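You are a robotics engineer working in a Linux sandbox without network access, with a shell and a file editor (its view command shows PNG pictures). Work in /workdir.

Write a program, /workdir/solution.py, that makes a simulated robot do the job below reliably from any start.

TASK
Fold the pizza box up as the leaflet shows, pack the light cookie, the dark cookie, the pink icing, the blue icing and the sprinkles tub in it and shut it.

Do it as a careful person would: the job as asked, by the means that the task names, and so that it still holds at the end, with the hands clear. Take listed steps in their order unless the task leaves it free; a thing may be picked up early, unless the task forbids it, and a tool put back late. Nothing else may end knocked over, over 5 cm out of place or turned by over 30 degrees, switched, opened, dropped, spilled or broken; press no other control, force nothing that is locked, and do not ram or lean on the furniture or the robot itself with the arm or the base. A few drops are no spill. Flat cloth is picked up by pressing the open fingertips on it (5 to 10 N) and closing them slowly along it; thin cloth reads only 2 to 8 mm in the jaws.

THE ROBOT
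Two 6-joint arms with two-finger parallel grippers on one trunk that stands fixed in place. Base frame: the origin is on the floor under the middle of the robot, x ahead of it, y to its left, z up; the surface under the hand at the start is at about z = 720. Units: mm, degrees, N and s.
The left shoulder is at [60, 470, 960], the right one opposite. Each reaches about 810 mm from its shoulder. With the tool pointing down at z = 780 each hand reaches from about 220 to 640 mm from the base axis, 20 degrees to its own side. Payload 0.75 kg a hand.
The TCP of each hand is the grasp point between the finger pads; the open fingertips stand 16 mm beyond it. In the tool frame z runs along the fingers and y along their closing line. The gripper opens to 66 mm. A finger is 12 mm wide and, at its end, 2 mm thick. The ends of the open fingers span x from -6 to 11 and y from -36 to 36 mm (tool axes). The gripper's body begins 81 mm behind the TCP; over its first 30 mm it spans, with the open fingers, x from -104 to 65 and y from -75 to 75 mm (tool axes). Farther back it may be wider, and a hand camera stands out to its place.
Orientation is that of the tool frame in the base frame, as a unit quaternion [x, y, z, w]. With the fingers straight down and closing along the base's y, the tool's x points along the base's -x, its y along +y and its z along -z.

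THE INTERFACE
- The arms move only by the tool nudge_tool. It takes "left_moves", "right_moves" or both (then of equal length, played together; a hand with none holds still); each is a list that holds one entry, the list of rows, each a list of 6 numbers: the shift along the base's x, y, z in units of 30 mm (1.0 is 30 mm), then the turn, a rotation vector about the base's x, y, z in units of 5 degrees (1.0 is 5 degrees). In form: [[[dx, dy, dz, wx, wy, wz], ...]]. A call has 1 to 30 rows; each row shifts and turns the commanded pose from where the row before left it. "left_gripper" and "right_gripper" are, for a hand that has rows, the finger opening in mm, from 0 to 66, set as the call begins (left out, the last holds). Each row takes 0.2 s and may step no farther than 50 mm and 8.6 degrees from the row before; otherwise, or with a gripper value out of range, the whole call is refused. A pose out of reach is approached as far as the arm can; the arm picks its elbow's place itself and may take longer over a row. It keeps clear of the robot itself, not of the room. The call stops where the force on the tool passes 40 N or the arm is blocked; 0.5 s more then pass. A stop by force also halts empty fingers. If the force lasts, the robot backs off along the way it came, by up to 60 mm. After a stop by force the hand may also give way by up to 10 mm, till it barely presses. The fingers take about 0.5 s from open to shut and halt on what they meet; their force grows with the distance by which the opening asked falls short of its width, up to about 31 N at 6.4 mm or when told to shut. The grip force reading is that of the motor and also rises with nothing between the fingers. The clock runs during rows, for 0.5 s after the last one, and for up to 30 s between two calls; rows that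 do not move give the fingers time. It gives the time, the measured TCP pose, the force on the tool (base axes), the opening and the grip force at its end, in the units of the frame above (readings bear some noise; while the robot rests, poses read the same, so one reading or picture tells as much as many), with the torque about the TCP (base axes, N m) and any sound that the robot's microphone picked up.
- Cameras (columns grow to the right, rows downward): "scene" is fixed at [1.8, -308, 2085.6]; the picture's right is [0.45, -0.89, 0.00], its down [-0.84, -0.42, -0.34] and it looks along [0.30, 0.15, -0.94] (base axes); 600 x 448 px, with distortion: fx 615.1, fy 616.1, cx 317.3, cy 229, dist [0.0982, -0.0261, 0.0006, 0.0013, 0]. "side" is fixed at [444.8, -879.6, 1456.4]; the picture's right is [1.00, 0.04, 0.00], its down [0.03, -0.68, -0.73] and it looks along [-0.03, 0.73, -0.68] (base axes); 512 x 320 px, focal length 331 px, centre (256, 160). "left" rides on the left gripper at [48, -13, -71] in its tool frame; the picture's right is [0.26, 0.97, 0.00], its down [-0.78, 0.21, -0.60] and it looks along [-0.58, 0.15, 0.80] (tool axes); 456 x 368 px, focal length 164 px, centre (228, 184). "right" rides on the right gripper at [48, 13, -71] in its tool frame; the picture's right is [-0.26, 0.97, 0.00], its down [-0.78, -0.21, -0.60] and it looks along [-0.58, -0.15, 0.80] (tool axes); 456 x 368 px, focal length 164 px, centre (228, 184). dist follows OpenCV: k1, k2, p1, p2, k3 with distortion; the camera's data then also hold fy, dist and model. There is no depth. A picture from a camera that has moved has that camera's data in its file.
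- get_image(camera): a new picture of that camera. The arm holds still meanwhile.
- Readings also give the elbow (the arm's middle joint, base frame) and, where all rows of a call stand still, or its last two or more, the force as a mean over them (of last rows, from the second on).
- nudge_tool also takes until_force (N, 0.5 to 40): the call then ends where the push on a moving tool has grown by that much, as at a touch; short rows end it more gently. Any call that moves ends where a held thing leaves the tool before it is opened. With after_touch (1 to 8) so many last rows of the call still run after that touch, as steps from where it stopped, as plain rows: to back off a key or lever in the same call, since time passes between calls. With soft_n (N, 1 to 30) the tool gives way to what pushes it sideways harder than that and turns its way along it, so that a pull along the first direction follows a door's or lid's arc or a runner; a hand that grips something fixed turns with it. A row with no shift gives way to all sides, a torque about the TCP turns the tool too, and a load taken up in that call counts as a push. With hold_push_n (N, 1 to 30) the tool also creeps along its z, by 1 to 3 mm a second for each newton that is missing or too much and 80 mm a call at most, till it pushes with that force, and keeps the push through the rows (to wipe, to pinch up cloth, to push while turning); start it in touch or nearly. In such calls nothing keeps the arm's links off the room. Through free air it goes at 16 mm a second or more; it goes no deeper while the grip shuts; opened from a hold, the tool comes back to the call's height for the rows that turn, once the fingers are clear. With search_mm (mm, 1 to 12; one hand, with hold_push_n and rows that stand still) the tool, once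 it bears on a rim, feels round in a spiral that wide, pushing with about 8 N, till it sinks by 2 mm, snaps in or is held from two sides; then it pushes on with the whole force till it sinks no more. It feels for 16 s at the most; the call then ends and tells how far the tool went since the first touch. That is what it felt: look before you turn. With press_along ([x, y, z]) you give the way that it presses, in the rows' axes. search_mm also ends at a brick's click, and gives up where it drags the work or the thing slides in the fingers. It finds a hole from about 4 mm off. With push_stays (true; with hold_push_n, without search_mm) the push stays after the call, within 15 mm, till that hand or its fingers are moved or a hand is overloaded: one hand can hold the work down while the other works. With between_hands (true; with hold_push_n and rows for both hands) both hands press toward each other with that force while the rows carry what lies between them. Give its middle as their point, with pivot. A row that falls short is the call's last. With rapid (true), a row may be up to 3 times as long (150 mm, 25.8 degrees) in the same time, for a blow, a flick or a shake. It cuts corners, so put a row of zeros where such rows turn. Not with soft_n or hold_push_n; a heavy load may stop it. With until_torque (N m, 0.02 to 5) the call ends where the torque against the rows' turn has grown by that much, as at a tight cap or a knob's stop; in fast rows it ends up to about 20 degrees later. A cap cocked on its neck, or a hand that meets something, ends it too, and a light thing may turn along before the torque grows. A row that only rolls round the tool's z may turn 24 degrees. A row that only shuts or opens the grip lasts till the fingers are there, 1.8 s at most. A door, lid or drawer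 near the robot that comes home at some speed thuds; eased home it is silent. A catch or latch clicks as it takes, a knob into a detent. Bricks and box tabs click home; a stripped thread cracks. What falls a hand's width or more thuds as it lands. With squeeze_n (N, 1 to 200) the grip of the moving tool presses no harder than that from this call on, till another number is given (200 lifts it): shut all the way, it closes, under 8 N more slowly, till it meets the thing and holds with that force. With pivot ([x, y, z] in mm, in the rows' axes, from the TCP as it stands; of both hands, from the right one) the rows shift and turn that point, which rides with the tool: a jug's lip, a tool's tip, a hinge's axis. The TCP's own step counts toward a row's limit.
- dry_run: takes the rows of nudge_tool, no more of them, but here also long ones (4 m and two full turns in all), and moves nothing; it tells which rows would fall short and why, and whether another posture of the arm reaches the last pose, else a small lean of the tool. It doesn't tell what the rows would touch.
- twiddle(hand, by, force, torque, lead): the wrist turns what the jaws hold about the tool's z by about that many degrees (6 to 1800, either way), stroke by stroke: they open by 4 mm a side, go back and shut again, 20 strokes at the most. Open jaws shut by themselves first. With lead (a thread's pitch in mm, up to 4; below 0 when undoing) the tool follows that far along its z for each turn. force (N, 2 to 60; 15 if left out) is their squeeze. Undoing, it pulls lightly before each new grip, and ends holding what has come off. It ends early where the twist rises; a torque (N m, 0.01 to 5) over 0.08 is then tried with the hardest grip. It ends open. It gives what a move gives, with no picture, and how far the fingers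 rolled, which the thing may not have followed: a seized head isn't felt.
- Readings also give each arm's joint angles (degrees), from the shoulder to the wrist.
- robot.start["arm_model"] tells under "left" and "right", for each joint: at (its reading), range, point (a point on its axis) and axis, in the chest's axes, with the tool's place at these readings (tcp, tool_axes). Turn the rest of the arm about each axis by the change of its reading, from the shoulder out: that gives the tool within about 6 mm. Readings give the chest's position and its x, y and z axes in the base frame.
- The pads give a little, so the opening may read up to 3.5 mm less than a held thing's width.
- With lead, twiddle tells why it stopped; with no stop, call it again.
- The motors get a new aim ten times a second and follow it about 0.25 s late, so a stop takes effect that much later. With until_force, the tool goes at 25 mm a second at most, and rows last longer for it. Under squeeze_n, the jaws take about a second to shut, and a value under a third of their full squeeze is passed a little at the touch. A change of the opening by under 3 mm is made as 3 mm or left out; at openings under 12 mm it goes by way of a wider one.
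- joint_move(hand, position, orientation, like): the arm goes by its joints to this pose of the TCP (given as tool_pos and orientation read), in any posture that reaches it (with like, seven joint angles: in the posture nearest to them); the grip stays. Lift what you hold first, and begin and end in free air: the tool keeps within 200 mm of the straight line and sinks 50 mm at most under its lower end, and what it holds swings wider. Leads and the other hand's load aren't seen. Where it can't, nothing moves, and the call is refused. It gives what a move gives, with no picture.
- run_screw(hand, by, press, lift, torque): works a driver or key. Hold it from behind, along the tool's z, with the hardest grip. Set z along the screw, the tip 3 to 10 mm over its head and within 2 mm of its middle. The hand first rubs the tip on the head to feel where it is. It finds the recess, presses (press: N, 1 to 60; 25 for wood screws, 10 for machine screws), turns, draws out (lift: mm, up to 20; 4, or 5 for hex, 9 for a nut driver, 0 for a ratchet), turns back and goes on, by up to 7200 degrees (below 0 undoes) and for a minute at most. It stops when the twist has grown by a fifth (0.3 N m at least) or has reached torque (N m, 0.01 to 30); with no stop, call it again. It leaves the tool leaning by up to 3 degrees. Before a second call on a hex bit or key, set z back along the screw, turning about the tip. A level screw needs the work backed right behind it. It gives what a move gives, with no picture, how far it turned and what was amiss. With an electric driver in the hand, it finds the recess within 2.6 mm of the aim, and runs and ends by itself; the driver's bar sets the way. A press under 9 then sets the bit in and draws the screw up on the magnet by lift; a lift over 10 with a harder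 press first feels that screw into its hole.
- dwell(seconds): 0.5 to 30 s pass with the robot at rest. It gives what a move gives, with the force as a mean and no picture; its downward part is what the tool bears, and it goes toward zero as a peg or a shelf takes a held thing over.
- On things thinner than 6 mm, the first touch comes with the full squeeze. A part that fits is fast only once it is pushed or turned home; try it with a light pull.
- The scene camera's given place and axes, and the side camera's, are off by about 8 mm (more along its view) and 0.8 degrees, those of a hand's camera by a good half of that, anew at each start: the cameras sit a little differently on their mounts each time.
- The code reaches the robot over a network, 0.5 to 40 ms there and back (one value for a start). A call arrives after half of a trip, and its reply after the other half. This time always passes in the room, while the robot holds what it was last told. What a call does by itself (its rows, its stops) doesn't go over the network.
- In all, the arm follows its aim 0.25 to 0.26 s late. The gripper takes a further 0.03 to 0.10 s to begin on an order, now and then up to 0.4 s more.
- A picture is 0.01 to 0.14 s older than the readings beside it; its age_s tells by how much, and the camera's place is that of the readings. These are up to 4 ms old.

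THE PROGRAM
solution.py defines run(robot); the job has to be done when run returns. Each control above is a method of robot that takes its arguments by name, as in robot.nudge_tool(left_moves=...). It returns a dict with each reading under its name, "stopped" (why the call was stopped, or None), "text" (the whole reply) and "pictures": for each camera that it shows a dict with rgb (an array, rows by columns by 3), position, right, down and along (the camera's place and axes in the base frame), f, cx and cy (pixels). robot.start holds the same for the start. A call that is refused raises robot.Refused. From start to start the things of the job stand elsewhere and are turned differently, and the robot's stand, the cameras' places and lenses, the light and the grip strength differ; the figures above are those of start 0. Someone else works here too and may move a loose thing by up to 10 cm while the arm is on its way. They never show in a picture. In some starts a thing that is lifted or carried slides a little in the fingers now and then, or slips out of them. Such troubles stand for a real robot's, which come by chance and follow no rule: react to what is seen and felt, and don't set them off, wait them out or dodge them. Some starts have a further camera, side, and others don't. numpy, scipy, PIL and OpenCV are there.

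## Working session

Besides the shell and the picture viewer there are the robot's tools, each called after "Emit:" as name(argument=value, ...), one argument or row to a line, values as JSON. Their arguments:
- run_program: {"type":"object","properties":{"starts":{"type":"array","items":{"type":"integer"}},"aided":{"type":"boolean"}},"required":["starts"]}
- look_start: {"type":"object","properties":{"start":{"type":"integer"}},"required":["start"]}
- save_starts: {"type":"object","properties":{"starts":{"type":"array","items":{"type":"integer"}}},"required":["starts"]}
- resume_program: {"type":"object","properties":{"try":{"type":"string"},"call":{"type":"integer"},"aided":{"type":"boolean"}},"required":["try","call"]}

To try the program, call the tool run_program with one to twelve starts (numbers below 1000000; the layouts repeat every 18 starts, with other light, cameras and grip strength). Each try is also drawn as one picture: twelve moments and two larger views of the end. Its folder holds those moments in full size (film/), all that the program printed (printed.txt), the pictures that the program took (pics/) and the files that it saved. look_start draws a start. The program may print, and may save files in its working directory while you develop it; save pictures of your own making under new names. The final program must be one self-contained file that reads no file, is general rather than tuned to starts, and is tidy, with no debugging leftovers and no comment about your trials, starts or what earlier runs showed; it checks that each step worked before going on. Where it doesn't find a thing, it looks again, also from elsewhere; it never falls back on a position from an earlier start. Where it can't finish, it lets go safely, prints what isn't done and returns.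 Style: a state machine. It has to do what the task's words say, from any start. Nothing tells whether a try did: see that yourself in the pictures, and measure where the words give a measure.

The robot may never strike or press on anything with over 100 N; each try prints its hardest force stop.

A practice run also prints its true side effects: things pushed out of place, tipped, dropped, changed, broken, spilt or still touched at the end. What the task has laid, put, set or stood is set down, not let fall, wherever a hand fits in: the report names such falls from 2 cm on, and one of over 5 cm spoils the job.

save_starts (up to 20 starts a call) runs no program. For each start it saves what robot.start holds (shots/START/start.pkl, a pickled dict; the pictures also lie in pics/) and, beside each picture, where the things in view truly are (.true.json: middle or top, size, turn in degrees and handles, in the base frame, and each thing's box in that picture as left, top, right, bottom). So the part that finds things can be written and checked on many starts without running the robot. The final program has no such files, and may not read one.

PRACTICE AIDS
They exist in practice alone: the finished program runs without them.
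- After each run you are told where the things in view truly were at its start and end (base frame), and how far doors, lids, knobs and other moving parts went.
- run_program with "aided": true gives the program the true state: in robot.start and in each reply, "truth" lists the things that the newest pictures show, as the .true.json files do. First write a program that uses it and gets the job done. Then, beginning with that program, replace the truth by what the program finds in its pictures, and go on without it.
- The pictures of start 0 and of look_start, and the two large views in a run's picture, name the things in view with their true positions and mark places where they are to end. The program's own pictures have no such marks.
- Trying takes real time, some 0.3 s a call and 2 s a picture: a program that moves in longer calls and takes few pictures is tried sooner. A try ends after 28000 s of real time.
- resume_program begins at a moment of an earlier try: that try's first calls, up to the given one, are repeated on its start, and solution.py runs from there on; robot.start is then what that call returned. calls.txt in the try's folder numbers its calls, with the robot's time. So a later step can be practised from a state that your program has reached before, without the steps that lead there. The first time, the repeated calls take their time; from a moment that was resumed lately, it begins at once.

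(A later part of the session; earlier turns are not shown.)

```bash
cd /workdir && cat src/c_card.py src/e_bench.py
```

```text
# ---------------------------------------------------------------------------------------- the card

NEAR, FAR = 1, -1       # the box's two sides, along its x axis
BACK, FRONT = 1, -1     # its two ends, along its y axis
HALF_THICKNESS = 1.5
WALL, LID = 48.2, 182.3
HALF_WIDTH = 91.5
EARS = [('ear', side, end) for end in (FRONT, BACK) for side in (NEAR, FAR)]
CHAINS = ['front', 'ridge', 'inner'], ['back', 'lid']


def blank_parts():
    """name: (parent, point on the crease, direction away from the parent, outline) on the flat blank."""
    def whole(*half):
        return list(half) + [(-x, y) for x, y in half[::-1]]

    def handed(side, *outline):
        return [(side * x, y) for x, y in outline][::side]

    parts = {
        'base': (None, (0, 0), (0, 0), whole((91.5, -96.5), (91.5, 96.5))),
        'front': ('base', (0, -96.5), (0, -1), whole((91.5, -144.7), (91.5, -96.5))),
        'ridge': ('front', (0, -144.7), (0, -1), whole((88, -151.3), (91.5, -144.7))),
        'inner': ('ridge', (0, -151.3), (0, -1),
                  whole((33, -199), (33, -202), (66, -202), (66, -199), (86, -199), (88, -151.3))),
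        'back': ('base', (0, 96.5), (0, 1), whole((91.5, 96.5), (91.5, 144.7))),
        'lid': ('back', (0, 144.7), (0, 1), whole((86.6, 144.7), (86.6, 327))),
        'flap': ('lid', (0, 327), (0, 1), whole((80, 327), (68, 368))),
    }
    for side in (NEAR, FAR):
        parts['side', side] = ('base', (side * 91.5, 0), (side, 0),
                               handed(side, (91.5, -93.3), (139.5, -93.3), (139.5, 93.3), (91.5, 93.3)))
        parts['ear', side, FRONT] = (('side', side), (0, -93.3), (0, -1),
                                     handed(side, (94.5, -93.3), (94.5, -155), (126, -155), (137, -137), (137, -93.3)))
        parts['ear', side, BACK] = (('side', side), (0, 93.3), (0, 1),
                                    handed(side, (137, 93.3), (137, 131), (126, 149), (94.5, 149), (94.5, 93.3)))
        parts['wing', side] = ('lid', (side * 86.6, 0), (side, 0),
                               handed(side, (86.6, 149), (100, 158), (113, 173), (125, 195), (125, 306), (86.6, 320)))
    return parts


class Blank:
    """The flat blank: its parts, a map of them, and points along their cut edges and creases."""
    CORNER = vec(-150, -215)

    def __init__(self):
        parts = blank_parts()
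        self.names = list(parts)
        self.parent = [self.names.index(p[0] or 'base') for p in parts.values()]
        self.crease = np.array([(*p[1], 0) for p in parts.values()], float)
        self.axis = np.cross([(*p[2], 0) for p in parts.values()], Z)
        self.carries = np.eye(len(parts), dtype=bool)
        for k in range(len(parts) - 1, 0, -1):
            self.carries[self.parent[k]] |= self.carries[k]
        self.map = np.full((600, 300), -1, np.int16)
        for k, (*_, outline) in enumerate(parts.values()):
            cv2.fillPoly(self.map, [np.round(outline - self.CORNER).astype(np.int32)], k)
        marks = []
        for k, (*_, outline) in enumerate(parts.values()):
            for a, b in zip(np.array(outline), np.roll(outline, -1, 0)):
                length, along = np.linalg.norm(b - a), unit(b - a)
                out = vec(along[1], -along[0])
                for s in np.linspace(3, length - 3, int(length / 5.5)) if length > 11 else ():
                    beside = self.part_at(a + s * along + 1.8 * out)
                    in_slit = abs(a[0]) == abs(b[0]) == 94.5
                    if not in_slit and (beside < 0 or (k and beside == self.parent[k])):
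                        marks.append((*(a + s * along), 0, *along, 0, k, beside >= 0))
        marks = np.array(marks)
        self.point, self.along = marks[:, :3], marks[:, 3:6]
        self.part, self.fold = marks[:, 6].astype(int), marks[:, 7] > 0

    def part_at(self, points):
        cell = np.clip(np.round(points - self.CORNER), 0, (299, 599)).astype(int)
        return self.map[cell[..., 1], cell[..., 0]]


BLANK = Blank()


class Crease:
    """A crease: a point on it, the way its part points when flat, and the way that it folds."""

    def __init__(self, origin, out, up):
        self.origin, self.out, self.up, self.axis = origin, out, up, np.cross(out, up)

    def ray(self, angle):
        cos, sin = cos_sin(angle)
        return cos * self.out + sin * self.up

    def at(self, out, up, angle=0):
        """A point that turns with the part: so far along it, and so far off its inner face."""
        return self.origin + out * self.ray(angle) + up * self.ray(angle + 90)

    def hand(self, tip, lean, tilt=0, flip=1):
        """A pose closing across the crease: leaning about it, tilted along it, and either way round."""
        return tip, turn(tilt * self.ray(lean)) @ tool_axes(flip * self.ray(lean), -self.ray(lean + 90))


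class Box:
    """Where the card lies (x, y, yaw) and how far each of its creases is folded."""

    def __init__(self, values):
        self.values = np.array(values, float)
        self.middle, self.yaw = vec(*self.values[:2], TABLE), self.values[2]
        self.axes = turn(self.yaw * Z)
        R, origin = [self.axes], [self.middle + HALF_THICKNESS * Z]
        for parent, crease, axis, angle in zip(BLANK.parent[1:], BLANK.crease[1:], BLANK.axis[1:], self.values[3:]):
            R.append(R[parent] @ turn(angle * axis))
            origin.append(origin[parent] + (R[parent] - R[-1]) @ crease)
        self.R, self.origin = np.array(R), np.array(origin)

    @property
    def slope(self):
        """How steeply the back wall and the lid rise together."""
        return self['back'] + self['lid'] * LID / (LID + WALL)

    @property
    def can_rest(self):
        """Whether the card could stay like this: only what is locked in keeps a tight fold."""
        fold = self['ridge'] + self['inner']
        return (fold > 150 if self['front'] > 72 else fold < 122) and (self['lid'] > 72) == (self['back'] > 72)

    @staticmethod
    def flat(x, y, yaw):
        return Box(np.r_[x, y, yaw, np.zeros(len(BLANK.names) - 1)])

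    @staticmethod
    def index(name):
        return BLANK.names.index(name) + 2

    def __getitem__(self, name):
        return self.values[self.index(name)]

    def with_angles(self, angles):
        values = self.values.copy()
        for name, angle in angles.items():
            values[self.index(name)] = angle
        return Box(values)

    def sloped(self, slope):
        return self.with_angles({'back': slope, 'lid': 0})

    def placed(self, x, y, yaw):
        return Box(np.r_[x, y, yaw, self.values[3:]])

    def at(self, *point):
        """A point given in the box's frame, whose origin is on the table under the base's middle."""
        return self.middle + self.axes @ vec(*point)

    def crease(self, name, along=0):
        """A part's crease, with its origin at this place along it (as on the flat blank)."""
        k = BLANK.names.index(name)
        R, origin = self.R[BLANK.parent[k]], self.origin[BLANK.parent[k]]
        return Crease(origin + R @ (BLANK.crease[k] + along * abs(BLANK.axis[k])), R @ np.cross(Z, BLANK.axis[k]), R[:, 2])

    def points(self):
        """Points along all of its edges."""
        return self.origin[BLANK.part] + np.einsum('nij,nj->ni', self.R[BLANK.part], BLANK.point)

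    def twists(self):
        """How the card moves with each of the values."""
        creases = [spin(R @ axis, origin + R @ crease)
                   for R, origin, axis, crease in zip(self.R, self.origin, BLANK.axis, BLANK.crease)]
        return np.array([slide(X), slide(Y), spin(Z, self.middle)] + creases[1:])

    def slots_behind(self, points, eye):
        """Which of the points the eye sees against the dark slots in the base."""
        floor = points + (points - eye) * (points[:, 2:] - self.origin[0, 2]) / np.maximum(eye[2] - points[:, 2:], 1)
        x, y, _ = ((floor - self.middle) @ self.axes).T
        return (abs(abs(x) - 49.5) < 19) & (abs(y + 89.5) < 4.5)

    def hides(self, points, eye):
        """Which of the points some part of the card hides from the eye."""
        near = (points[None] - self.origin[:, None]) @ self.R
        far = (eye - self.origin)[:, None] @ self.R
        crosses = (near[..., 2] * far[..., 2] < 0) & (abs(near[..., 2]) > 2)
        share = near[..., 2:] / np.where(crosses[..., None], near[..., 2:] - far[..., 2:], 1)
        hit = BLANK.part_at((near + share * (far - near))[..., :2])
        return (crosses & (hit == np.arange(len(self.R))[:, None])).any(0)


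# ---------------------------------------------------------------------------------------- looking and getting about

PARKED = {'left': (vec(350, 330, 985), DOWN), 'right': (vec(400, -680, 950), DOWN)}


def gazing(target, R, distance):
    """The pose from which the hand's camera sees a target, clear of the fingers, at this distance."""
    return target - R @ (vec(44, 0, -87) + distance * unit(vec(-.15, 0, 1))), R


class Bench:
    """The two arms, the cameras and what is known of the card."""

    def __init__(self, robot):
        self.robot, self.rig = robot, Rig(robot.start)
        self.left, self.right = (Arm(robot, hand, self.rig.values[Rig.FAULT[hand]]) for hand in ('left', 'right'))
        self.box = Box.flat(400, -250, 180)
        self.stale, self.unsure, self.outcomes, self.trust = False, [], [{}], 99
        self.troubles, self.tray = 0, None

    def view(self, camera):
        arm = {'left': self.left, 'right': self.right}.get(camera)
        if arm:
            arm.grip(66, rows=1)
        return View(self.rig, camera, self.robot.get_image(camera=camera)['pictures'][camera], arm and arm.joints)

    def room(self, pose):
        """How far the hand would be from the card and from whatever is low on the table."""
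        balls = hull(pose)
        to_card = np.linalg.norm(balls[:, None] - self.box.points(), axis=2).min(1)
        return (np.minimum(to_card, balls[:, 2] - TABLE - 25) - HULL[:, 3]).min()

    def body_room(self, pose):
        """How far the hand's body, without its fingers, would be from the card."""
        return (np.linalg.norm(hull(pose)[2:, None] - self.box.points(), axis=2).min(1) - HULL[2:, 3]).min()

    def travel(self, arm, pose):
        """Takes an empty hand to a pose in free air, over the top of the card."""
        here = arm.aim
        needed = min(20, self.room(here) - 3, self.room(pose) - 3)
        for rise, fall in sorted(grid(*[np.arange(0, 161, 40)] * 2), key=sum):
            start, end = shifted(here, rise * Z), shifted(pose, fall * Z)
            if min(arm.margin(start) + 99 * (rise == 0), arm.margin(end)) < -3:
                continue
            way = np.linspace(arm.joints_at(start) if rise else arm.q, arm.joints_at(end), 16)
            if min(self.room(arm.pose_at(q)) for q in way) > needed:
                break
        else:
            raise Trouble(f'the {arm.hand} hand finds no free way')
        if rise:
            arm.line(start, step=45)
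        try:
            arm.jump(end)
        except self.robot.Refused:
            for q in way[3::4]:
                arm.jump(arm.pose_at(q))
        if fall:
            arm.line(pose, step=45)

    def park(self, arm):
        self.travel(arm, PARKED[arm.hand])

    def stations(self, arm, count):
        """A short tour of widely different postures from which the hand's camera sees the flat blank."""
        poses = []
        for y, distance, heading, tilt, way in grid((-130, 60, 250), (200, 290), np.arange(0, 360, 45), (0, 25, 45),
                                                    np.arange(0, 360, 60)):
            pose = gazing(self.box.at(0, y, 0), turn(tilt * vec(*cos_sin(way), 0)) @ turn(heading * Z) @ DOWN, distance)
            if arm.margin(pose) > 10 and self.room(pose) > 40 and (hull(pose)[:, 0] + HULL[:, 3]).max() < 600:
                poses.append(pose)
        q = np.array([arm.joints_at(pose) for pose in poses]) * vec(3, 2, 2, 1, 2, .7)
        chosen = [np.linalg.norm(q - q.mean(0), axis=1).argmin()]
        while len(chosen) < count:
            chosen.append(np.linalg.norm(q[:, None] - q[chosen], axis=2).min(1).argmax())
        tour = [chosen.pop(0)]
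        while chosen:
            tour.append(chosen.pop(np.linalg.norm(q[chosen] - q[tour[-1]], axis=1).argmin()))
        return [poses[k] for k in tour]

    def feel_fingers(self):
        """Finds the right hand's true length by touching the blank."""
        arm, heights = self.right, []
        arm.grip(0)
        for y in (-40, 120):
            def plan(x, heading):
                return [(self.box.at(x, y, z), turn(heading * Z) @ DOWN) for z in (70, 12, -2)]
            _, (above, near, under) = arm.easiest(plan, grid((0, 60, -60), (0, 45, -45)))
            self.travel(arm, above)
            arm.line(near)
            arm.line(under, step=5)
            heights.append(arm.pose[0][2] - TABLE - 2 * HALF_THICKNESS)
            arm.line(above)
        arm.longer += np.mean(heights)
        self.stale = True

    def look(self):
        """Finds the card anew; where creases have been worked on, the right hand's camera looks from two ends."""
        arm, views = self.right, []
        lid_work = any(BLANK.carries[BLANK.names.index('back'), BLANK.names.index(name)] for name in self.unsure)
        y = 170 if lid_work and self.box.slope < 60 else 0
        for tilt in ((30, -30), (15, -38), (38, -15))[self.troubles % 3] if self.unsure else ():
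            def plan(lean, heading):
                R = turn(tilt * self.box.axes[:, 0]) @ turn((self.box.yaw + 180 + heading) * Z) @ turn(lean * Y) @ DOWN
                return [gazing(self.box.at(0, y, 25 + y / 4), R, 270)]
            self.travel(arm, arm.easiest(plan, grid((0, -15, 15), (0, 25, -25)))[1][0])
            views.append(self.view('right'))
        self.park(arm)
        views.insert(0, self.view('scene'))
        guesses = np.unique([self.box.with_angles(angles).values for angles in [{}] + self.outcomes * bool(self.unsure)], axis=0)
        box = max((track(Box(guess), views, self.unsure, self.trust) for guess in guesses), key=lambda box: support(box, views))
        if agreement(box, views) < .5:
            self.unsure = BLANK.names[1:]
            raise Trouble('the card is not to be seen as expected')
        self.box, self.stale, self.unsure = box, False, []

    def expect(self, *outcomes):
        """Notes how an action on some creases should leave them, and how else it may turn out."""
        self.box, self.outcomes = self.box.with_angles(outcomes[0]), list(outcomes)
        self.doubt(99)

    def doubt(self, trust=6):
        """Has the next look go into the creases that were last worked on, with this much trust in their outcome."""
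        self.unsure = [name for name in BLANK.names if name in self.outcomes[0] or name in self.unsure]
        self.stale, self.trust = True, trust

    def approach(self, arm, pose, gap):
        """Goes to the pose from which an action begins, and makes sure that the card has not been moved."""
        arm.grip(gap, rows=1)
        self.travel(arm, pose)
        self.stale = True
        seen = track(self.box, [self.view('scene')])
        if np.linalg.norm((seen.values - self.box.values)[:3] * (1, 1, 2)) > 5:
            raise Trouble('the card has been moved')

    def pin(self):
        """The left hand holds the box down by the ridge of its front wall."""
        def plan(pitch, roll, x, heading):
            pointing = self.box.axes @ turn(heading * Z) @ vec(0, *cos_sin(-pitch))
            on = self.box.at(x, -92, 50), tool_axes(np.cross(pointing, Z), pointing) @ turn(roll * Z)
            return [shifted(on, 45 * Z), on]

        arm = self.left
        _, (above, on) = arm.easiest(plan, grid((52, 45), (0, 90, -90), (0, 30, 60), (10, -10, 30, -30)))
        self.approach(arm, above, 0)
        arm.line(on, step=15)
        arm.press(-10 * Z)

    def unpin(self):
        self.left.shift(45 * Z, push=0 * Z)
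        self.park(self.left)
```

```bash
cd /workdir && cat src/f_folding.py
```

```text
# ---------------------------------------------------------------------------------------- folding
# A crease keeps about two thirds of an angle at which it has been held, so each is bent well past its aim.

SET_TIME = 8
HALF_UP = 43        # from this angle on, a side wall can be taken by its faces
FLIPS = (1, -1)
LOCKED = {'front': 90, 'ridge': 84, 'inner': 96, ('ear', NEAR, FRONT): 90, ('ear', FAR, FRONT): 90}
SPRUNG = [{'front': 52, 'ridge': 45, 'inner': 65, ('ear', NEAR, FRONT): 88, ('ear', FAR, FRONT): 88},
          {'front': 52, 'ridge': 57, 'inner': 25}]


def styles(*tilts):
    return [(tilt, flip) for tilt in tilts for flip in FLIPS]


def kept(angle):
    """Where a crease comes to rest after it was held at this angle."""
    return .645 * (angle - 12)


class Folder(Bench):
    """The right hand's work on the card. Each action starts from what was last seen."""

    def __init__(self, robot):
        super().__init__(robot)
        self.tabs, self.level = 0, False

    def moved(self, pose, place, share=1):
        """Where a pose that is fixed to the card goes as the card is carried to a place (x, y, yaw)."""
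        shift = share * (place - self.box.values[:3])
        R = turn(shift[2] * Z)
        return self.box.middle + shift * (1, 1, 0) + R @ (pose[0] - self.box.middle), R @ pose[1]

    def carry(self, place):
        shift = place - self.box.values[:3]
        count = int(max(np.hypot(*shift[:2]) / 15, abs(shift[2]) / 3)) + 2
        self.right.follow([self.moved(self.right.aim, place, (k + 1) / count) for k in range(count)])
        self.box = self.box.placed(*place)

    def move_blank(self, place):
        """Slides the flat blank under the open fingertips, by the end that is farther from where it belongs."""
        def plan(y, heading, lean):
            pose = self.box.at(0, y, 2), turn(heading * Z) @ turn(lean * Y) @ DOWN
            return [shifted(pose, 50 * Z), pose, self.moved(pose, place, .5), shifted(self.moved(pose, place), 50 * Z)]

        arm, goal = self.right, self.box.placed(*place)
        ends = sorted((y for y in (-80, 0, 120, 240) if self.box.at(0, y, 0)[0] > 290),
                      key=lambda y: -np.linalg.norm(goal.at(0, y, 0) - self.box.at(0, y, 0)))
        _, (above, on, *_) = arm.easiest(plan, [(y, heading, lean) for y in ends[:1] or [-120]
                                                for lean in (0, -20) for heading in (0, 45, -45)])
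        self.approach(arm, above, 66)
        arm.line(on, step=15)
        arm.bear([on], -15 * Z)
        self.carry(place)
        arm.shift(50 * Z, push=0 * Z)

    def move_box(self, place):
        """Slides the box by a side wall."""
        def plan(along, lean, side, *style):
            crease = self.box.crease(('side', side), along)
            pose = crease.hand(crease.at(1, 20), lean, *style)
            return [drawn_back(pose, 60), pose, drawn_back(self.moved(pose, place), 60), self.moved(pose, place)]

        arm = self.right
        walls = [side for side in (FAR, NEAR) if self.box['side', side] > 70]
        grips = [(along, lean, side, *style) for along, lean in ((0, 0), (-55, 0), (0, 14), (-55, 14))
                 for style in styles(0, 15, -15) for side in walls]
        _, (above, grip, out, _) = arm.easiest(plan, grips, lambda poses: self.body_room(poses[0]) > 0 < self.body_room(poses[1]))
        self.approach(arm, above, 30)
        arm.line(grip)
        self.take_card()
        self.carry(place)
        arm.grip(30)
        arm.line(out)

    def move_card(self, place):
        with suppress(Unreachable):
            return self.move_box(place)
        if self.box['front'] > 80:
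            raise Unreachable('the right hand finds no wall to slide the box by')
        self.move_blank(place)

    def take_card(self):
        """Shuts the right hand on the faces of the card."""
        self.right.grip(0, rows=3)
        if not 1 < self.right.gap < 5:
            raise Trouble('the fingers missed the card')

    def pinch_ear(self, crease, style, angle):
        """Grips an ear across its width: one fingertip slides over the flat card until it catches the ear's edge."""
        arm, cos = self.right, cos_sin(angle)[0]

        def pose(out, up, lean):
            return crease.hand(crease.at(out * cos, up), lean, *style)

        for out, lean in ((23.5, -2), (25, -.5), (22, -3.5)):
            arm.line(pose(out, 7, lean), push=0 * Z)
            arm.settle()
            arm.line(pose(out, 0, lean), push=-7 * Z)
            arm.grip(42 * cos - 8, rows=3, squeeze=12)
            if arm.gap > 44 * cos:
                arm.grip(42 * cos - 8)
            if (39.5 * cos if angle < 30 else 1) < arm.gap < 44 * cos + angle / 10:
                arm.line(pose(23.5, -1.5, 0))
                arm.grip(0, rows=3, squeeze=200 if angle < 30 else 12)
                return
            arm.grip(60)
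        raise Trouble('the fingers missed the ear')

    def lift_side(self, side):
        """Levers a side wall half-way up by its front ear, stroke by stroke."""
        arm, crease, angle = self.right, self.box.crease(('side', side), -118), max(self.box['side', side], 0)

        def plan(*style):
            stroke = [crease.hand(crease.at(23, -1, lean), lean, *style) for lean in range(1, 47, 3)]
            return [crease.hand(crease.at(22, 55), -2, *style), drawn_back(stroke[-1], 25)] + stroke

        style, (above, off, *stroke) = arm.easiest(plan, styles(10, -10))
        self.approach(arm, above, 60)
        self.expect({('side', side): 48, ('ear', side, FRONT): 0}, {('side', side): 75}, {('side', side): 22})
        while angle < HALF_UP:
            self.pinch_ear(crease, style, angle)
            arm.follow(stroke, push=-2 * Z)
            arm.hold(SET_TIME)
            angle = kept(46 + np.degrees(np.arccos(min(arm.gap / 41.6, 1))) * (angle > 5))
            arm.grip(47)
            arm.line(off, push=0 * Z)
            arm.line(above, gap=60)

    def stand_side(self, side):
        """Takes a side wall by its middle and bends it inward: low down at first; once it stands, by its top and hard."""
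        arm, crease, angle = self.right, self.box.crease(('side', side)), self.box['side', side]
        stands = angle > 65
        radius, top, push, gap = (34, 56, 9, 30) if stands else (21, 42, 3, 60)
        tip = crease.at(radius, 0, angle) if stands else crease.at(max(12, WALL * cos_sin(angle)[0] - 22), 14)
        aside = ((tip - crease.at(0, radius, -12)) @ crease.out) * crease.out

        def plan(*style):
            around = crease.hand(tip, -12, *style)
            return [shifted(around, 55 * Z), around] + [crease.hand(crease.at(0, radius, lean) + aside, lean, *style)
                                                        for lean in np.linspace(-12, top, 14)]

        _, (above, around, *bend) = arm.easiest(plan, styles(0, 12, -12, 22, -22))
        self.approach(arm, above, gap)
        self.expect(*({('side', side): rest, ('ear', side, FRONT): ears, ('ear', side, BACK): ears}
                      for rest, ears in (((87, -10), (83, 0)) if stands else ((75, 0), (angle, 0)))))
        arm.line(around)
        arm.grip(30)
        arm.line(shifted(bend[0], 5 * Z * (not stands)), gap=0)
        self.take_card()
        arm.follow(bend[1:], push=-push * Z)
        arm.hold(SET_TIME + 2)
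        arm.follow(bend[:1:-1], push=0 * Z)
        arm.grip(30, rows=3)
        arm.shift(60 * Z)

    def fold_ear(self, side, end):
        """Turns an ear in; once it is over the flat card, the hand presses down so that the box stays put."""
        arm, name = self.right, ('ear', side, end)
        crease = Crease(self.box.at(side * HALF_WIDTH, end * 93.3, 26), end * self.box.axes[:, 1], -side * self.box.axes[:, 0])
        start, top = self.box[name], 153

        def plan(flip, first=start, last=top):
            return [(crease.at(44, 0, angle),
                     tool_axes(flip * crease.ray(angle + 90), -Z + np.interp(angle, (0, 15, 60, 90), (0, .03, .03, 0)) * crease.ray(angle)))
                    for angle in np.linspace(first, last, int(abs(last - first) / 6) + 2)]

        (flip,), bend = arm.easiest(plan, [(1,), (-1,)])
        self.approach(arm, shifted(bend[0], 55 * Z), 30)
        arm.line(bend[0])
        self.take_card()
        self.expect({('side', side): self.box['side', side], name: kept(top)})
        free = sum(np.linspace(start, top, len(bend)) < 14)
        arm.follow([shifted(pose, 2 * Z) for pose in bend[:free]])
        sunk = arm.bear(bend[free:], -12 * Z)
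        arm.hold(SET_TIME)
        arm.follow([shifted(pose, sunk) for pose in plan(flip, top, kept(top) + 6)])
        arm.grip(30)
        arm.shift(60 * Z, push=0 * Z)

    def tip_over(self, end):
        """Starts the front or back crease by tipping the box over it, held by an ear."""
        arm, name = self.right, 'back' if end == BACK else 'front'

        def plan(side, *style):
            crease = self.box.crease(name, side * 60)
            return [crease.hand(crease.at(-3.2, 19, lean), lean, *style) for lean in np.linspace(0, -50, 14)]

        arm_styles = [(side, *style) for side in (NEAR, FAR) for style in styles(0, 12, -12)]
        _, poses = arm.easiest(plan, arm_styles)
        self.approach(arm, shifted(poses[0], 60 * Z), 30)
        arm.line(poses[0])
        self.take_card()
        self.expect({name: 20 if end == BACK else 25})
        arm.press(-9 * Z)
        arm.follow(poses)
        arm.hold(SET_TIME)
        arm.follow(poses[::-1])
        arm.grip(20)
        arm.shift(70 * Z, push=0 * Z)

    def raise_front(self):
        """Slides the fingers along the half-raised front flap and stands it up."""
        arm, crease = self.right, self.box.crease('front')

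        def plan(*style):
            grip = crease.hand(crease.at(29, 19), -55, *style)
            outside = shifted(grip, 75 * (crease.ray(self.box['front'] + 2) - (grip[1][:, 2] @ crease.axis) * crease.axis))
            bend = [crease.hand(crease.at(0, 33, lean), lean, *style) for lean in np.linspace(-55, 0, 14)]
            return [drawn_back(bend[4], 80), outside, grip] + bend

        _, (away, outside, grip, *bend) = arm.easiest(plan, styles(0, 12, -12, 22, -22, 30, -30))
        self.approach(arm, outside, 40)
        arm.line(grip)
        self.take_card()
        self.expect({'front': 51})
        arm.follow(bend, push=-3 * Z)
        arm.hold(SET_TIME)
        arm.follow(bend[:3:-1], push=0 * Z)
        arm.grip(20)
        arm.line(away)

    def inner_wall(self, front, ridge, inner, out, off=0):
        """A point of the inner front wall with the creases at these angles, and off its outer face."""
        crease = self.box.with_angles({'front': front, 'ridge': ridge}).crease('inner')
        return crease.at(out, -off, inner)

    def roll_front(self):
        """Bends the front flap's upper half over into the box."""
        arm, crease, start = self.right, self.box.crease('front'), self.box['front']

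        def bent(fold, lean, gap, tilt, flip):
            tip, R = crease.hand(self.inner_wall(90, fold / 2, fold / 2, 32, 1.5) - 15 * crease.out, lean, tilt, flip)
            return tip - flip * R[:, 1] * gap / 2, R

        def plan(*style):
            poses = [crease.hand(self.inner_wall(start + (90 - start) * k, 32.5 * k, 32.5 * k, 32) - 15 * k * crease.out,
                                 start - 90 + (155 - start) * k, *style) for k in np.linspace(0, 1, 28)]
            return [drawn_back(poses[0], 45)] + poses

        style, (outside, *bend) = arm.easiest(plan, styles(0, 12, -12, 22, -22, 30, -30))
        self.approach(arm, outside, 34)
        arm.line(bend[0])
        self.take_card()
        self.expect({'front': 52, 'ridge': 58, 'inner': 18})
        arm.follow(bend[1:7], push=-9 * Z)
        arm.follow(bend[7:])
        for fold, lean, gap in ((75, 60, 10), (88, 55, 17), (100, 48, 24), (112, 40, 30), (125, 30, 30), (138, 22, 30),
                                (150, 15, 30)):
            arm.line(bent(fold, lean, gap, *style), swing=3, push=-6 * Z, gap=gap)
        arm.hold(SET_TIME)
        arm.follow([bent(fold, 15, 30, *style) for fold in np.linspace(150, 90, 7)], push=0 * Z)
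        arm.shift(50 * Z)

    def astride(self, angles, out, lean, gap, tilt, flip):
        """The pose with one fingertip on the inner front wall and the other outside the box."""
        tip, R = self.box.crease('front').hand(self.inner_wall(*angles, out, HALF_THICKNESS), lean, tilt, flip)
        return tip + flip * R[:, 1] * gap / 2, R

    def lock_front(self):
        """Stands the front wall up by its rolled top and squeezes the inner wall down against it."""
        arm, crease = self.right, self.box.crease('front')
        start = vec(self.box['front'], self.box['ridge'], self.box['inner'])

        def plan(*style):
            return [self.astride(start + (vec(90, 95, 15) - start) * k, 41 - 3 * k, 15 * k - 20, 64, *style)
                    for k in np.linspace(0, 1, 16)]

        style, poses = arm.easiest(plan, styles(0, 12, -12))
        self.approach(arm, shifted(poses[0], 45 * Z + 8 * crease.out), 64)
        self.expect(*SPRUNG)
        arm.line(poses[0])
        arm.follow(poses[1:6], push=-5 * Z)
        arm.follow(poses[6:])
        arm.clicks, held_up = 0, 0.
        for inner in (20, 29, 38, 46, 54, 62, 70, 78, 78, 78, 78):
            gap = (crease.origin - self.inner_wall(90, 92, inner, 38, HALF_THICKNESS)) @ crease.out + HALF_THICKNESS
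            pose = self.astride((90, 92, inner), 38, 0, gap, *style)
            with suppress(Slipped):
                arm.line(shifted(pose, held_up * Z), push=-4 * Z, gap=gap)
            held_up = max(0, arm.pose[0][2] - pose[0][2] - 5)
            if inner == 78 and not held_up:
                break
        self.rock_tabs()

    def seat_tabs(self):
        """Takes the front wall again when it stands with only one tab home."""
        arm, crease = self.right, self.box.crease('front')
        _, (above, around) = arm.easiest(lambda *style: [crease.hand(crease.at(-3.3, z), 0, *style) for z in (75, 13)],
                                         styles(0, 12, -12))
        self.approach(arm, above, 44)
        self.expect(LOCKED, *SPRUNG)
        arm.line(around)
        arm.clicks = 0
        self.rock_tabs()

    def work_down(self, tip, R):
        """Squeezes and rocks an inner wall that an ear holds up until it gives, then slides down along it."""
        arm, crease = self.right, self.box.crease('front')
        for lean in (0, 6, 12, 16, 8, 16, 8, 16, 8, 16):
            with suppress(Slipped):
                arm.line((tip, turn(lean * crease.axis) @ R), swing=3, push=-10 * Z, gap=0)
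            if arm.gap < 11:
                break
        if 5 < arm.gap < 11:
            arm.line((tip, R), push=0 * Z)
            arm.grip(14)
            arm.line((crease.at(-3.3, 11), R), step=6)

    def rock_tabs(self):
        """Shuts the fingers on the doubled front wall and rocks it until both tabs have clicked."""
        arm, crease = self.right, self.box.crease('front')

        def middle():
            return arm.pose[0] + ((crease.origin - arm.pose[0]) @ crease.out - 3.3) * crease.out

        R = arm.pose[1]
        if arm.pose[0][2] > TABLE + 28:
            self.work_down(middle(), R)
        tip = middle()
        for rise in (1, 3, 5, 8):
            with suppress(Slipped):
                arm.line((tip + rise * Z, R), push=0 * Z, gap=0)
            arm.grip(0)
            if arm.gap < 11:
                break
        tip = arm.pose[0]
        for lean in (3, 6, 9, 12, 15, 6, -4, 6, 12, 18):
            if self.tabs + arm.clicks < 2 and arm.gap > 5:
                arm.line((tip, turn(lean * crease.axis) @ R), swing=3, push=-5 * Z)
        self.tabs += arm.clicks
        if self.tabs:
            self.expect(LOCKED, *SPRUNG * (self.tabs < 2))
        arm.grip(40)
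        arm.line((tip + 55 * Z, R), push=0 * Z)

    def level_ridge(self):
        """Presses the front wall's ridge down level."""
        arm, crease = self.right, self.box.crease('front')
        _, (above, on) = arm.easiest(lambda *style: [crease.hand(crease.at(-3, z), 0, *style) for z in (85, 50)], styles(0))
        self.approach(arm, above, 0)
        arm.line(on, step=12)
        arm.press(-16 * Z)
        arm.line(above, push=0 * Z)
        self.box, self.level = self.box.with_angles(LOCKED), True
        self.expect({})

    def fold_wing(self, side):
        """Lifts the lid by the front end of a wing and twists that wing over, while the left hand holds the box."""
        arm, name, slope = self.right, ('wing', side), self.box.slope
        start, top, level, steep = self.box[name], 160, max(slope, 27), 55

        def pose(slope, angle, slant, flip, back=0):
            box = self.box.sloped(slope)
            crease, along = box.crease(name, 292), box.crease('flap').out
            cos, sin = cos_sin(slant)
            return (crease.at(32, 0, angle) + back * along,
                    tool_axes(flip * crease.ray(angle + 90), -cos * along - sin * crease.ray(angle)))

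        def plan(*style):
            lifted = pose(level, start, *style)
            return ([pose(level, kept(top), *style, 60), (pose(slope, start, *style, 55)[0], lifted[1]),
                     (pose(slope, start, *style)[0], lifted[1]), lifted]
                    + [pose(angle, start, *style) for angle in np.linspace(level, steep, 7)]
                    + [pose(steep, angle, *style) for angle in np.linspace(start, top, 25)])

        style, (away, outside, around, lifted, *bend) = arm.easiest(plan, styles(30, 34, 38))
        self.pin()
        self.approach(arm, outside, 34)
        arm.line(around)
        arm.line(lifted if start < 45 else around, gap=8)
        self.take_card()
        self.expect({'back': 17, 'lid': -2, 'flap': -10, name: 90}, {'back': 27})
        arm.follow(bend[:7], push=-4 * self.box.sloped(steep).crease('flap').out)
        arm.follow(bend[7:])
        arm.hold(SET_TIME + 2)
        arm.follow([pose(steep + (level - steep) * k, top + (kept(top) - top) * k, *style) for k in np.linspace(0, 1, 12)], push=0 * Z)
        arm.grip(30)
        arm.line(away)
        self.unpin()

    def fold_flap(self):
        """Bends the lid's flap only so far that it stays springy, for its spring holds the lid shut."""
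        arm, slope, start, top = self.right, self.box.slope, max(self.box['flap'], 0) + 4, 118

        def pose(slope, angle, flip):
            crease = self.box.sloped(slope).crease('flap')
            return crease.hand(crease.at(24, 0, angle), angle - 90, 0, flip)

        def plan(flip):
            bend = [pose(slope - 4 * k, start + (top - start) * k, flip) for k in np.linspace(0, 1, 20)]
            return [drawn_back(pose(slope, kept(top), flip), 60), drawn_back(bend[0], 50)] + bend

        (flip,), (away, outside, *bend) = arm.easiest(plan, [(1,), (-1,)])
        self.pin()
        self.approach(arm, outside, 50)
        arm.line(bend[0])
        self.take_card()
        self.expect({'back': self.box['back'], 'lid': self.box['lid'], 'flap': 65})
        arm.follow(bend[1:])
        arm.hold(SET_TIME + 2)
        arm.follow([pose(slope - 4 + 4 * k, top + (kept(top) - top) * k, flip) for k in np.linspace(0, 1, 12)])
        arm.grip(36)
        arm.line(away)
        self.unpin()
```

```bash
cd /workdir && cat src/g_packing.py src/h_states.py
```

```text
# ---------------------------------------------------------------------------------------- packing

GRIP_HEIGHT = 5         # of the fingertips over the floor on which a thing stands


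class Packer(Folder):
    """Finds the five things and sets them in the box, with whichever hand reaches."""

    def __init__(self, robot):
        super().__init__(robot)
        self.places, self.taken_at = {}, {}

    def in_box(self, point, inset):
        return abs((point - self.box.middle) @ self.box.axes)[:2].max() < 80 - inset

    def in_tray(self, point):
        """How far inside the tray's rim a point is."""
        return cv2.pointPolygonTest(self.tray, tuple(point[:2]), True)

    def on_floor(self, point):
        """The point of the box's floor, the tray or the table that is under this one."""
        return vec(*point[:2], TABLE + (BOX_FLOOR if self.in_box(point, -10) else TRAY_FLOOR * (self.in_tray(point) > 0)))

    def find_things(self):
        """Finds the things in a view of the scene; for what that doesn't show, the hands' cameras look too."""
        view = self.view('scene')
        self.tray = find_tray(view)
        self.places = {thing: find_thing(view, thing, *WORKTOP) for thing in THINGS}
        for arm, target in ((self.left, vec(*self.tray.mean(0), TABLE)), (self.right, self.box.middle),
                            (self.left, vec(300, 100, TABLE)), (self.right, vec(330, -330, TABLE))):
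            missing = [thing for thing in THINGS if self.places[thing] is None]
            if not missing:
                break
            with suppress(Unreachable):
                self.travel(arm, arm.easiest(
                    lambda heading, lean: [gazing(target, turn(heading * Z) @ turn(lean * Y) @ DOWN, 300)],
                    grid((0, 40, -40), (0, -20)))[1][0])
                view = self.view(arm.hand)
                self.places.update({thing: find_thing(view, thing, *WORKTOP) for thing in missing})
                self.park(arm)
        for thing, place in self.places.items():
            if place is None:
                raise Trouble(f'the {thing.name} is not to be seen')
            self.places[thing] = self.on_floor(place)

    def gap_around(self, thing, point):
        """How much room the thing would have at this point from the other things."""
        return min(np.linalg.norm((point - place)[:2]) - other.radius - thing.radius
                   for other, place in self.places.items() if other != thing)

    def packed(self, thing):
        return self.in_box(self.places[thing], thing.radius - 2) and self.gap_around(thing, self.places[thing]) > -8

    def slot(self, thing):
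        """The thing's own place in the box; if another thing lies there, the roomiest place."""
        own = self.box.at(*thing.slot, BOX_FLOOR)
        others = [self.box.at(*xy, BOX_FLOOR) for xy in grid(*[np.linspace(-1, 1, 21) * (72 - thing.radius)] * 2)]
        return own if self.gap_around(thing, own) > 4 else max(others, key=lambda place: self.gap_around(thing, place))

    def free_spots(self, thing):
        """Free places on the tray and the table, those first that lie best for both hands."""
        card = self.box.points()[:, :2]
        spots = [self.on_floor(vec(*xy, 0)) for xy in grid(np.arange(280, 521, 15), np.arange(-130, 131, 15))]
        spots = [spot for spot in spots if abs(self.in_tray(spot)) > thing.radius + 16 and self.gap_around(thing, spot) > 20
                 and np.linalg.norm(card - spot[:2], axis=1).min() > thing.radius + 25 and not self.in_box(spot, -20)]
        return sorted(spots, key=lambda spot: max(np.linalg.norm(spot - shoulder) for shoulder in SHOULDER.values()))

    def stance(self, arm, thing, point, tilt, headings, gap):
        """The best heading for a hand that comes down round the thing at this point, so tilted and so far open."""
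        def plan(heading):
            return [(point + z * Z, turn(heading * Z) @ turn(tilt * Y) @ DOWN) for z in (0, 65)]

        def clear(poses):
            tip, R = poses[0]
            fingers = tip + np.outer(FLIPS, R[:, 1]) * (gap / 2 + 2)
            return (self.body_room(poses[0]) > -10
                    and min(self.gap_around(thing, finger) for finger in fingers) + thing.radius > 8
                    and np.linalg.norm(fingers[:, None, :2] - card[:, :2], axis=2).min() > 5)

        card = self.box.points()
        (heading,), poses = arm.easiest(plan, grid(headings), clear, 0)
        return heading, poses

    def route(self, arm, thing, start, goal):
        """The hand's orientations for taking a thing and for setting it down; it tilts only as far as its reach asks."""
        best, least = None, 0
        for tilt in (0, -14, 14, -26, 26, -35):
            with suppress(Unreachable):
                heading, taking = self.stance(arm, thing, start, tilt, np.arange(0, 360, 15), 66)
                _, setting = self.stance(arm, thing, goal, tilt, heading + np.arange(-90, 91, 15), 2 * thing.radius + 9)
                ease = min(map(arm.margin, taking + setting + between(taking[1], setting[1], 8)))
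                if ease > least:
                    best, least = (taking[0][1], setting[0][1]), ease + 2 if ease < 9 else np.inf
        if best is None:
            raise Unreachable(f'the {arm.hand} hand cannot move the {thing.name}')
        return best

    def pack(self, thing):
        """Sets a thing in the box; where neither hand reaches both, one hand first brings it within the other's reach."""
        start, slot = self.places[thing], self.slot(thing)
        for arm in (self.left, self.right):
            with suppress(Unreachable):
                return self.transfer(arm, thing, slot, *self.route(arm, thing, start, slot))
        for spot in self.free_spots(thing)[:18:3]:
            with suppress(Unreachable):
                self.route(self.right, thing, spot, slot)
                return self.transfer(self.left, thing, spot, *self.route(self.left, thing, start, spot))
        raise Unreachable(f'neither hand can bring the {thing.name} to the box')

    def take_thing(self, arm, thing, R):
        """Centres the open hand over a thing by its camera, feels for the floor and grips it gently."""
        place = self.places[thing]
        self.approach(arm, (place + 55 * Z, R), 66)
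        for _ in range(4):
            arm.settle()
            seen = find_thing(self.view(arm.hand), thing, place[:2], (50, 50), place[2] - TABLE)
            if seen is None or np.linalg.norm(seen - place) > 20:
                raise Trouble(f'the {thing.name} has been moved')
            place, off = seen, np.linalg.norm((seen - arm.pose[0])[:2])
            arm.line((place + (thing.height + 12) * Z, R))
            if off < 2 and arm.pose[0][2] < place[2] + 45:
                break
        arm.settle()
        arm.line((place + 8 * Z, R), step=10)
        arm.line((place - 3 * Z, R), step=4)
        floor = arm.pose[0][2] - place[2]
        if floor > 10:
            raise Trouble(f'a finger has met the {thing.name}')
        arm.line((place + (floor + GRIP_HEIGHT) * Z, R))
        arm.grip(0, rows=8, squeeze=thing.squeeze)
        if not -8 < arm.gap - 2 * thing.radius < 4:
            raise Trouble(f'the fingers missed the {thing.name}')
        return floor

    def transfer(self, arm, thing, goal, taking, setting):
        """Carries a thing to a goal, no higher than the other things and the box's walls ask, and sets it down."""
        floor = self.take_thing(arm, thing, taking)
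        start = self.taken_at[arm] = arm.aim
        end, card = goal + (floor + GRIP_HEIGHT) * Z, self.box.points()
        way = []
        for point, R in between(start, (end, setting), int(np.linalg.norm(end - start[0]) / 18) + 8):
            beside = np.maximum(np.linalg.norm((card - point)[:, :2], axis=1) - thing.radius - 14, 0)
            way.append((point + max(32, (card[:, 2] - TABLE + 8 - beside).max()) * Z, R))
        try:
            arm.line(way[0], step=12)
            arm.follow(way)
            arm.settle()
            arm.line((end - 2 * Z, setting), step=10)
        except Slipped:
            del self.taken_at[arm]
            raise
        arm.grip(2 * thing.radius + 9, rows=3)
        del self.taken_at[arm]
        arm.line((goal + 75 * Z, setting), step=15)
        self.park(arm)

    def put_back(self, arm):
        """Sets what the hand still holds down where it was taken."""
        if arm in self.taken_at:
            pose = self.taken_at.pop(arm)
            arm.line((vec(*arm.aim[0][:2], TABLE + 70), arm.aim[1]))
            arm.line(shifted(pose, 60 * Z))
            arm.line(pose, step=12)


# ---------------------------------------------------------------------------------------- shutting

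class Shutter(Packer):
    """The right hand swings the lid over from behind; the left holds the box and then tucks the flap in."""

    def __init__(self, robot):
        super().__init__(robot)
        self.pressed = False

    def on_lid(self, back, lid, out, off=0):
        """A point of the lid's outer face with its two creases at these angles."""
        return self.box.with_angles({'back': back}).crease('lid').at(out, -HALF_THICKNESS - off, lid)

    def from_behind(self, pitch, roll=0):
        """The orientation of a hand that points to the box's front and so steeply down."""
        return tool_axes(-self.box.axes[:, 0], -self.box.crease('back').ray(pitch)) @ turn(roll * Z)

    def from_front(self, y, z, pitch, heading, flip):
        """The pose of shut fingers that point into the box over its front wall."""
        pointing = self.box.axes @ turn(heading * Z) @ vec(0, *cos_sin(-pitch))
        return self.box.at(0, y, z), tool_axes(flip * self.box.axes[:, 1], pointing)

    def lid_swing(self):
        """The poses in which the fingers get behind the lid and push it two thirds shut."""
        def pose(back, lid, out, off=0):
            pitch = np.interp(back + lid, (90, 180), (40, 75))
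            R = self.from_behind(pitch)
            return self.on_lid(back, lid, out, off) - np.interp(back + lid - pitch, (80, 100), (5.5, -5.5)) * R[:, 0], R

        back, lid = self.box['back'], min(self.box['lid'], 56)
        return ([pose(back, lid, 225 - 2 * lid, 25 + max(lid, 0)), pose(back, lid, 160 - lid, 25)]
                + [pose(back + k * (90 - back), lid, 160 - lid, max(18 - 36 * k, 0)) for k in np.linspace(0, 1, 15)]
                + [pose(90, angle, 160 - angle) for angle in np.linspace(lid, 58, 16)])

    def lid_hold(self, roll):
        """The poses in which the fingers slide to the lid's hinge and spread there."""
        def pose(share, gap=0):
            lid, out, pitch = vec(58, 102, 63) + share * vec(2, -34, 7)
            return (self.on_lid(90, lid, out) - (gap / 2 + 5.5 - 4.5 * share) * self.from_behind(pitch)[:, 0],
                    self.from_behind(pitch, share * roll))

        return [pose(share) for share in np.linspace(0, 1, 16)], {gap: pose(1, gap) for gap in (15, 30, 45, 60)}

    def shut_lid(self):
        left, right = self.left, self.right

        def flat(lid, roll):
            return self.on_lid(89, lid + 1, 37), self.from_behind(lid, roll)

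        def left_plan(*style):
            return [self.from_front(y, z, *style) for y, z in ((-92, 95), (-92, 50), (-140, 100), (-110, 91), (-93, 75), (-83, 70))]

        _, (above, pin, clear, *tuck) = left.easiest(left_plan, grid((48, 54), (12, 25), FLIPS))
        outside, *swing = self.lid_swing()
        (roll,), _ = right.easiest(lambda roll: [outside, *swing, flat(61, roll), flat(90, roll)], [(90,), (-90,)])
        slide_back, spread = self.lid_hold(roll)
        self.approach(left, above, 0)
        left.line(pin, step=15)
        left.press(-10 * Z)
        self.approach(right, outside, 30)
        self.expect({'back': 87, 'lid': 89, 'flap': 90}, {'back': 48, 'lid': 42, 'flap': 65})
        right.line(swing[0])
        right.follow(swing[1:])
        right.grip(0)
        right.follow(slide_back, push=-2 * Z)
        for gap, pose in spread.items():
            right.line(pose, gap=gap)
        right.line(flat(61, roll), swing=3)
        right.press(-12 * Z)
        left.shift(3 * Z, push=0 * Z)
        left.line(shifted(drawn_back(left.aim, 15), -15 * self.box.axes[:, 1]))
        left.line(clear)
        right.line(flat(74, roll), swing=2)
        left.line(tuck[0])
        left.line(tuck[1], step=5, push=2 * self.box.axes[:, 1])
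        left.line(tuck[2], step=5, push=3 * self.box.axes[:, 1])
        left.settle()
        for lid in (77, 80):
            right.line(flat(lid, roll), swing=2)
        left.line(shifted(drawn_back(left.aim, 50), -20 * self.box.axes[:, 1]), push=0 * Z)
        right.line(flat(90, roll), swing=2)
        right.hold(SET_TIME)
        right.shift(70 * Z, push=0 * Z)
        self.park(left)

    def press_lid(self):
        """Presses the lid's front edge down flush."""
        arm = self.right

        def plan(heading, lean):
            return [(self.box.at(0, -68, z), turn(heading * Z) @ turn(lean * Y) @ DOWN) for z in (105, 50)]

        _, (above, on) = arm.easiest(plan, grid((0, 45), (0, -15, -30)))
        self.approach(arm, above, 0)
        self.expect({'back': 88, 'lid': 93})
        arm.line(on, step=8)
        arm.press(-10 * Z)
        arm.hold(SET_TIME)
        arm.line(above, push=0 * Z)
        self.pressed = True

# ---------------------------------------------------------------------------------------- the state machine
# Where the right arm best reaches each piece of work: the box's x, y and yaw.

FOR_SIDES, FOR_FRONT = vec(405, -325, 162), vec(412, -385, 187)
FOR_WING, FOR_FLAP = {FAR: vec(365, -222, 167), NEAR: vec(405, -205, 190)}, vec(402, -205, 187)
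FOR_PACKING, FOR_HANDOVER, FOR_LID = vec(365, -30, 183), vec(390, -260, 183), vec(370, -150, 183)
ASIDE = vec((0, 0, 0), (15, -15, 6), (-15, -15, -6), (-15, 15, 6), (15, 15, -6))


class Job(Shutter):
    """Each state looks at its part of the job. It acts on it and comes again, or hands on to the next state."""
    TRIES = {'survey': 4, 'sides': 36, 'ears': 32, 'front_wall': 24, 'back_wall': 12, 'wings': 20, 'flap': 12,
             'packing': 50, 'lid': 20}

    def __init__(self, robot):
        super().__init__(robot)
        self.state, self.visits, self.goes, self.misses = 'survey', Counter(), Counter(), Counter()

    def run(self):
        while self.state != 'done':
            self.visits[self.state] += 1
            if self.visits[self.state] > self.TRIES[self.state]:
                self.give_up()
                return
            self.step()

    def step(self):
        try:
            if self.stale:
                self.look()
            self.state = getattr(self, self.state)() or self.state
        except (Trouble, self.robot.Refused) as trouble:
            print(f'{self.state}: {trouble}')
            self.visits[self.state] += 2
            self.troubles += 1
            if self.state != 'survey':
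                self.doubt()
            self.let_go()

    def let_go(self):
        """Frees both hands after trouble."""
        for arm in (self.right, self.left):
            for move in (lambda: self.put_back(arm), lambda: arm.grip(min(arm.gap + 22 * (arm.gap > .8), 66), rows=3),
                         lambda: arm.line(drawn_back(arm.aim, 50), push=0 * Z), lambda: self.park(arm)):
                try:
                    if np.linalg.norm(arm.aim[0] - PARKED[arm.hand][0]) > 40:
                        move()
                except (Trouble, self.robot.Refused):
                    arm.resume()

    def give_up(self):
        self.let_go()
        states = list(self.TRIES)
        print('Not done:', ', '.join(states[states.index(self.state):]))

    def clear_of_tray(self, place):
        return place - Y * max(0, self.box.placed(*place).points()[:, 1].max() + 10 - self.tray[:, 1].min())

    def work(self, place, action, *args):
        """Does an action if the card is in reach and about at this place; else slides it there, or a little aside."""
        task, off = (action, *args), self.clear_of_tray(place) - self.box.values[:3]
        if np.hypot(*off[:2]) < 40 and abs(off[2]) < 12:
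            try:
                action(*args)
                self.goes[task] += 1
                return
            except Unreachable:
                place = place + ASIDE[self.misses[task] % len(ASIDE)]
                self.misses[task] += 1
        self.move_card(self.clear_of_tray(place))

    def survey(self):
        """Finds the blank and calibrates both arms and the cameras on it."""
        self.rig.values[:] = 0
        for arm in (self.left, self.right):
            arm.jump(PARKED[arm.hand])
        views = [self.view('scene')]
        self.box = find_blank(views[0])
        for arm, count in ((self.right, 13), (self.left, 9)):
            for pose in self.stations(arm, count):
                self.travel(arm, pose)
                views.append(self.view(arm.hand))
            self.park(arm)
        if abs(find_blank(self.view('scene')).values - self.box.values).max() > 2:
            raise Trouble('the blank has been moved')
        self.box, good = calibrate(self.box, views)
        if len(good) < .75 * len(views):
            raise Trouble('the views of the blank disagree')
        self.tray = find_tray(views[0])
        self.feel_fingers()
        return 'sides'

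    def tries(self, *task):
        return self.goes[task] + self.misses[task] // 2

    def sides(self):
        for side in (NEAR, FAR):
            angle = self.box['side', side]
            if angle < HALF_UP:
                return self.work(FOR_SIDES, self.lift_side, side)
            if angle < (85, 84, 82, 79, 74)[min(self.tries(self.stand_side, side), 4)]:
                return self.work(FOR_SIDES, self.stand_side, side)
        return 'ears'

    def ears(self):
        for ear in EARS:
            if self.box[ear] < (83 if self.tries(self.fold_ear, *ear[1:]) < 3 else 70):
                return self.work(FOR_FRONT, self.fold_ear, *ear[1:])
        return 'front_wall'

    def front_wall(self):
        front, fold = self.box['front'], self.box['ridge'] + self.box['inner']
        if self.tabs > 1 or (front > 80 and fold > 150):
            if self.tabs < 2 and self.tries(self.seat_tabs) < 3:
                self.work(FOR_FRONT, self.seat_tabs)
            elif not self.level:
                self.work(FOR_FRONT, self.level_ridge)
            else:
                return 'back_wall'
        elif fold > 45:
            self.tabs = 0
            self.work(FOR_FRONT, self.lock_front)
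        elif front > 40:
            self.work(FOR_FRONT, self.roll_front)
        elif front > 15:
            self.work(FOR_FRONT, self.raise_front)
        else:
            self.work(FOR_FRONT, self.tip_over, FRONT)

    def back_wall(self):
        if self.box.slope > 12:
            return 'wings'
        self.work(FOR_FRONT, self.tip_over, BACK)

    def wings(self):
        low = [side for side in (FAR, NEAR) if self.box['wing', side] < 76]
        if not low:
            return 'flap'
        self.work(FOR_WING[low[0]], self.fold_wing, low[0])

    def flap(self):
        if self.box['flap'] > 50:
            return 'packing'
        self.work(FOR_FLAP, self.fold_flap)

    def packing(self):
        self.find_things()
        loose = [thing for thing in THINGS if not self.packed(thing)]
        if not loose:
            return 'lid'
        self.work(FOR_PACKING if self.tray[:, 1].min() > 32 else FOR_HANDOVER, self.pack, loose[0])

    def lid(self):
        tucked = self.box['back'] > 78 and self.box['lid'] > 78
        if tucked and self.pressed:
            return 'done'
        if tucked:
            self.press_lid()
        else:
            self.work(FOR_LID, self.shut_lid)


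def run(robot):
    Job(robot).run()
```

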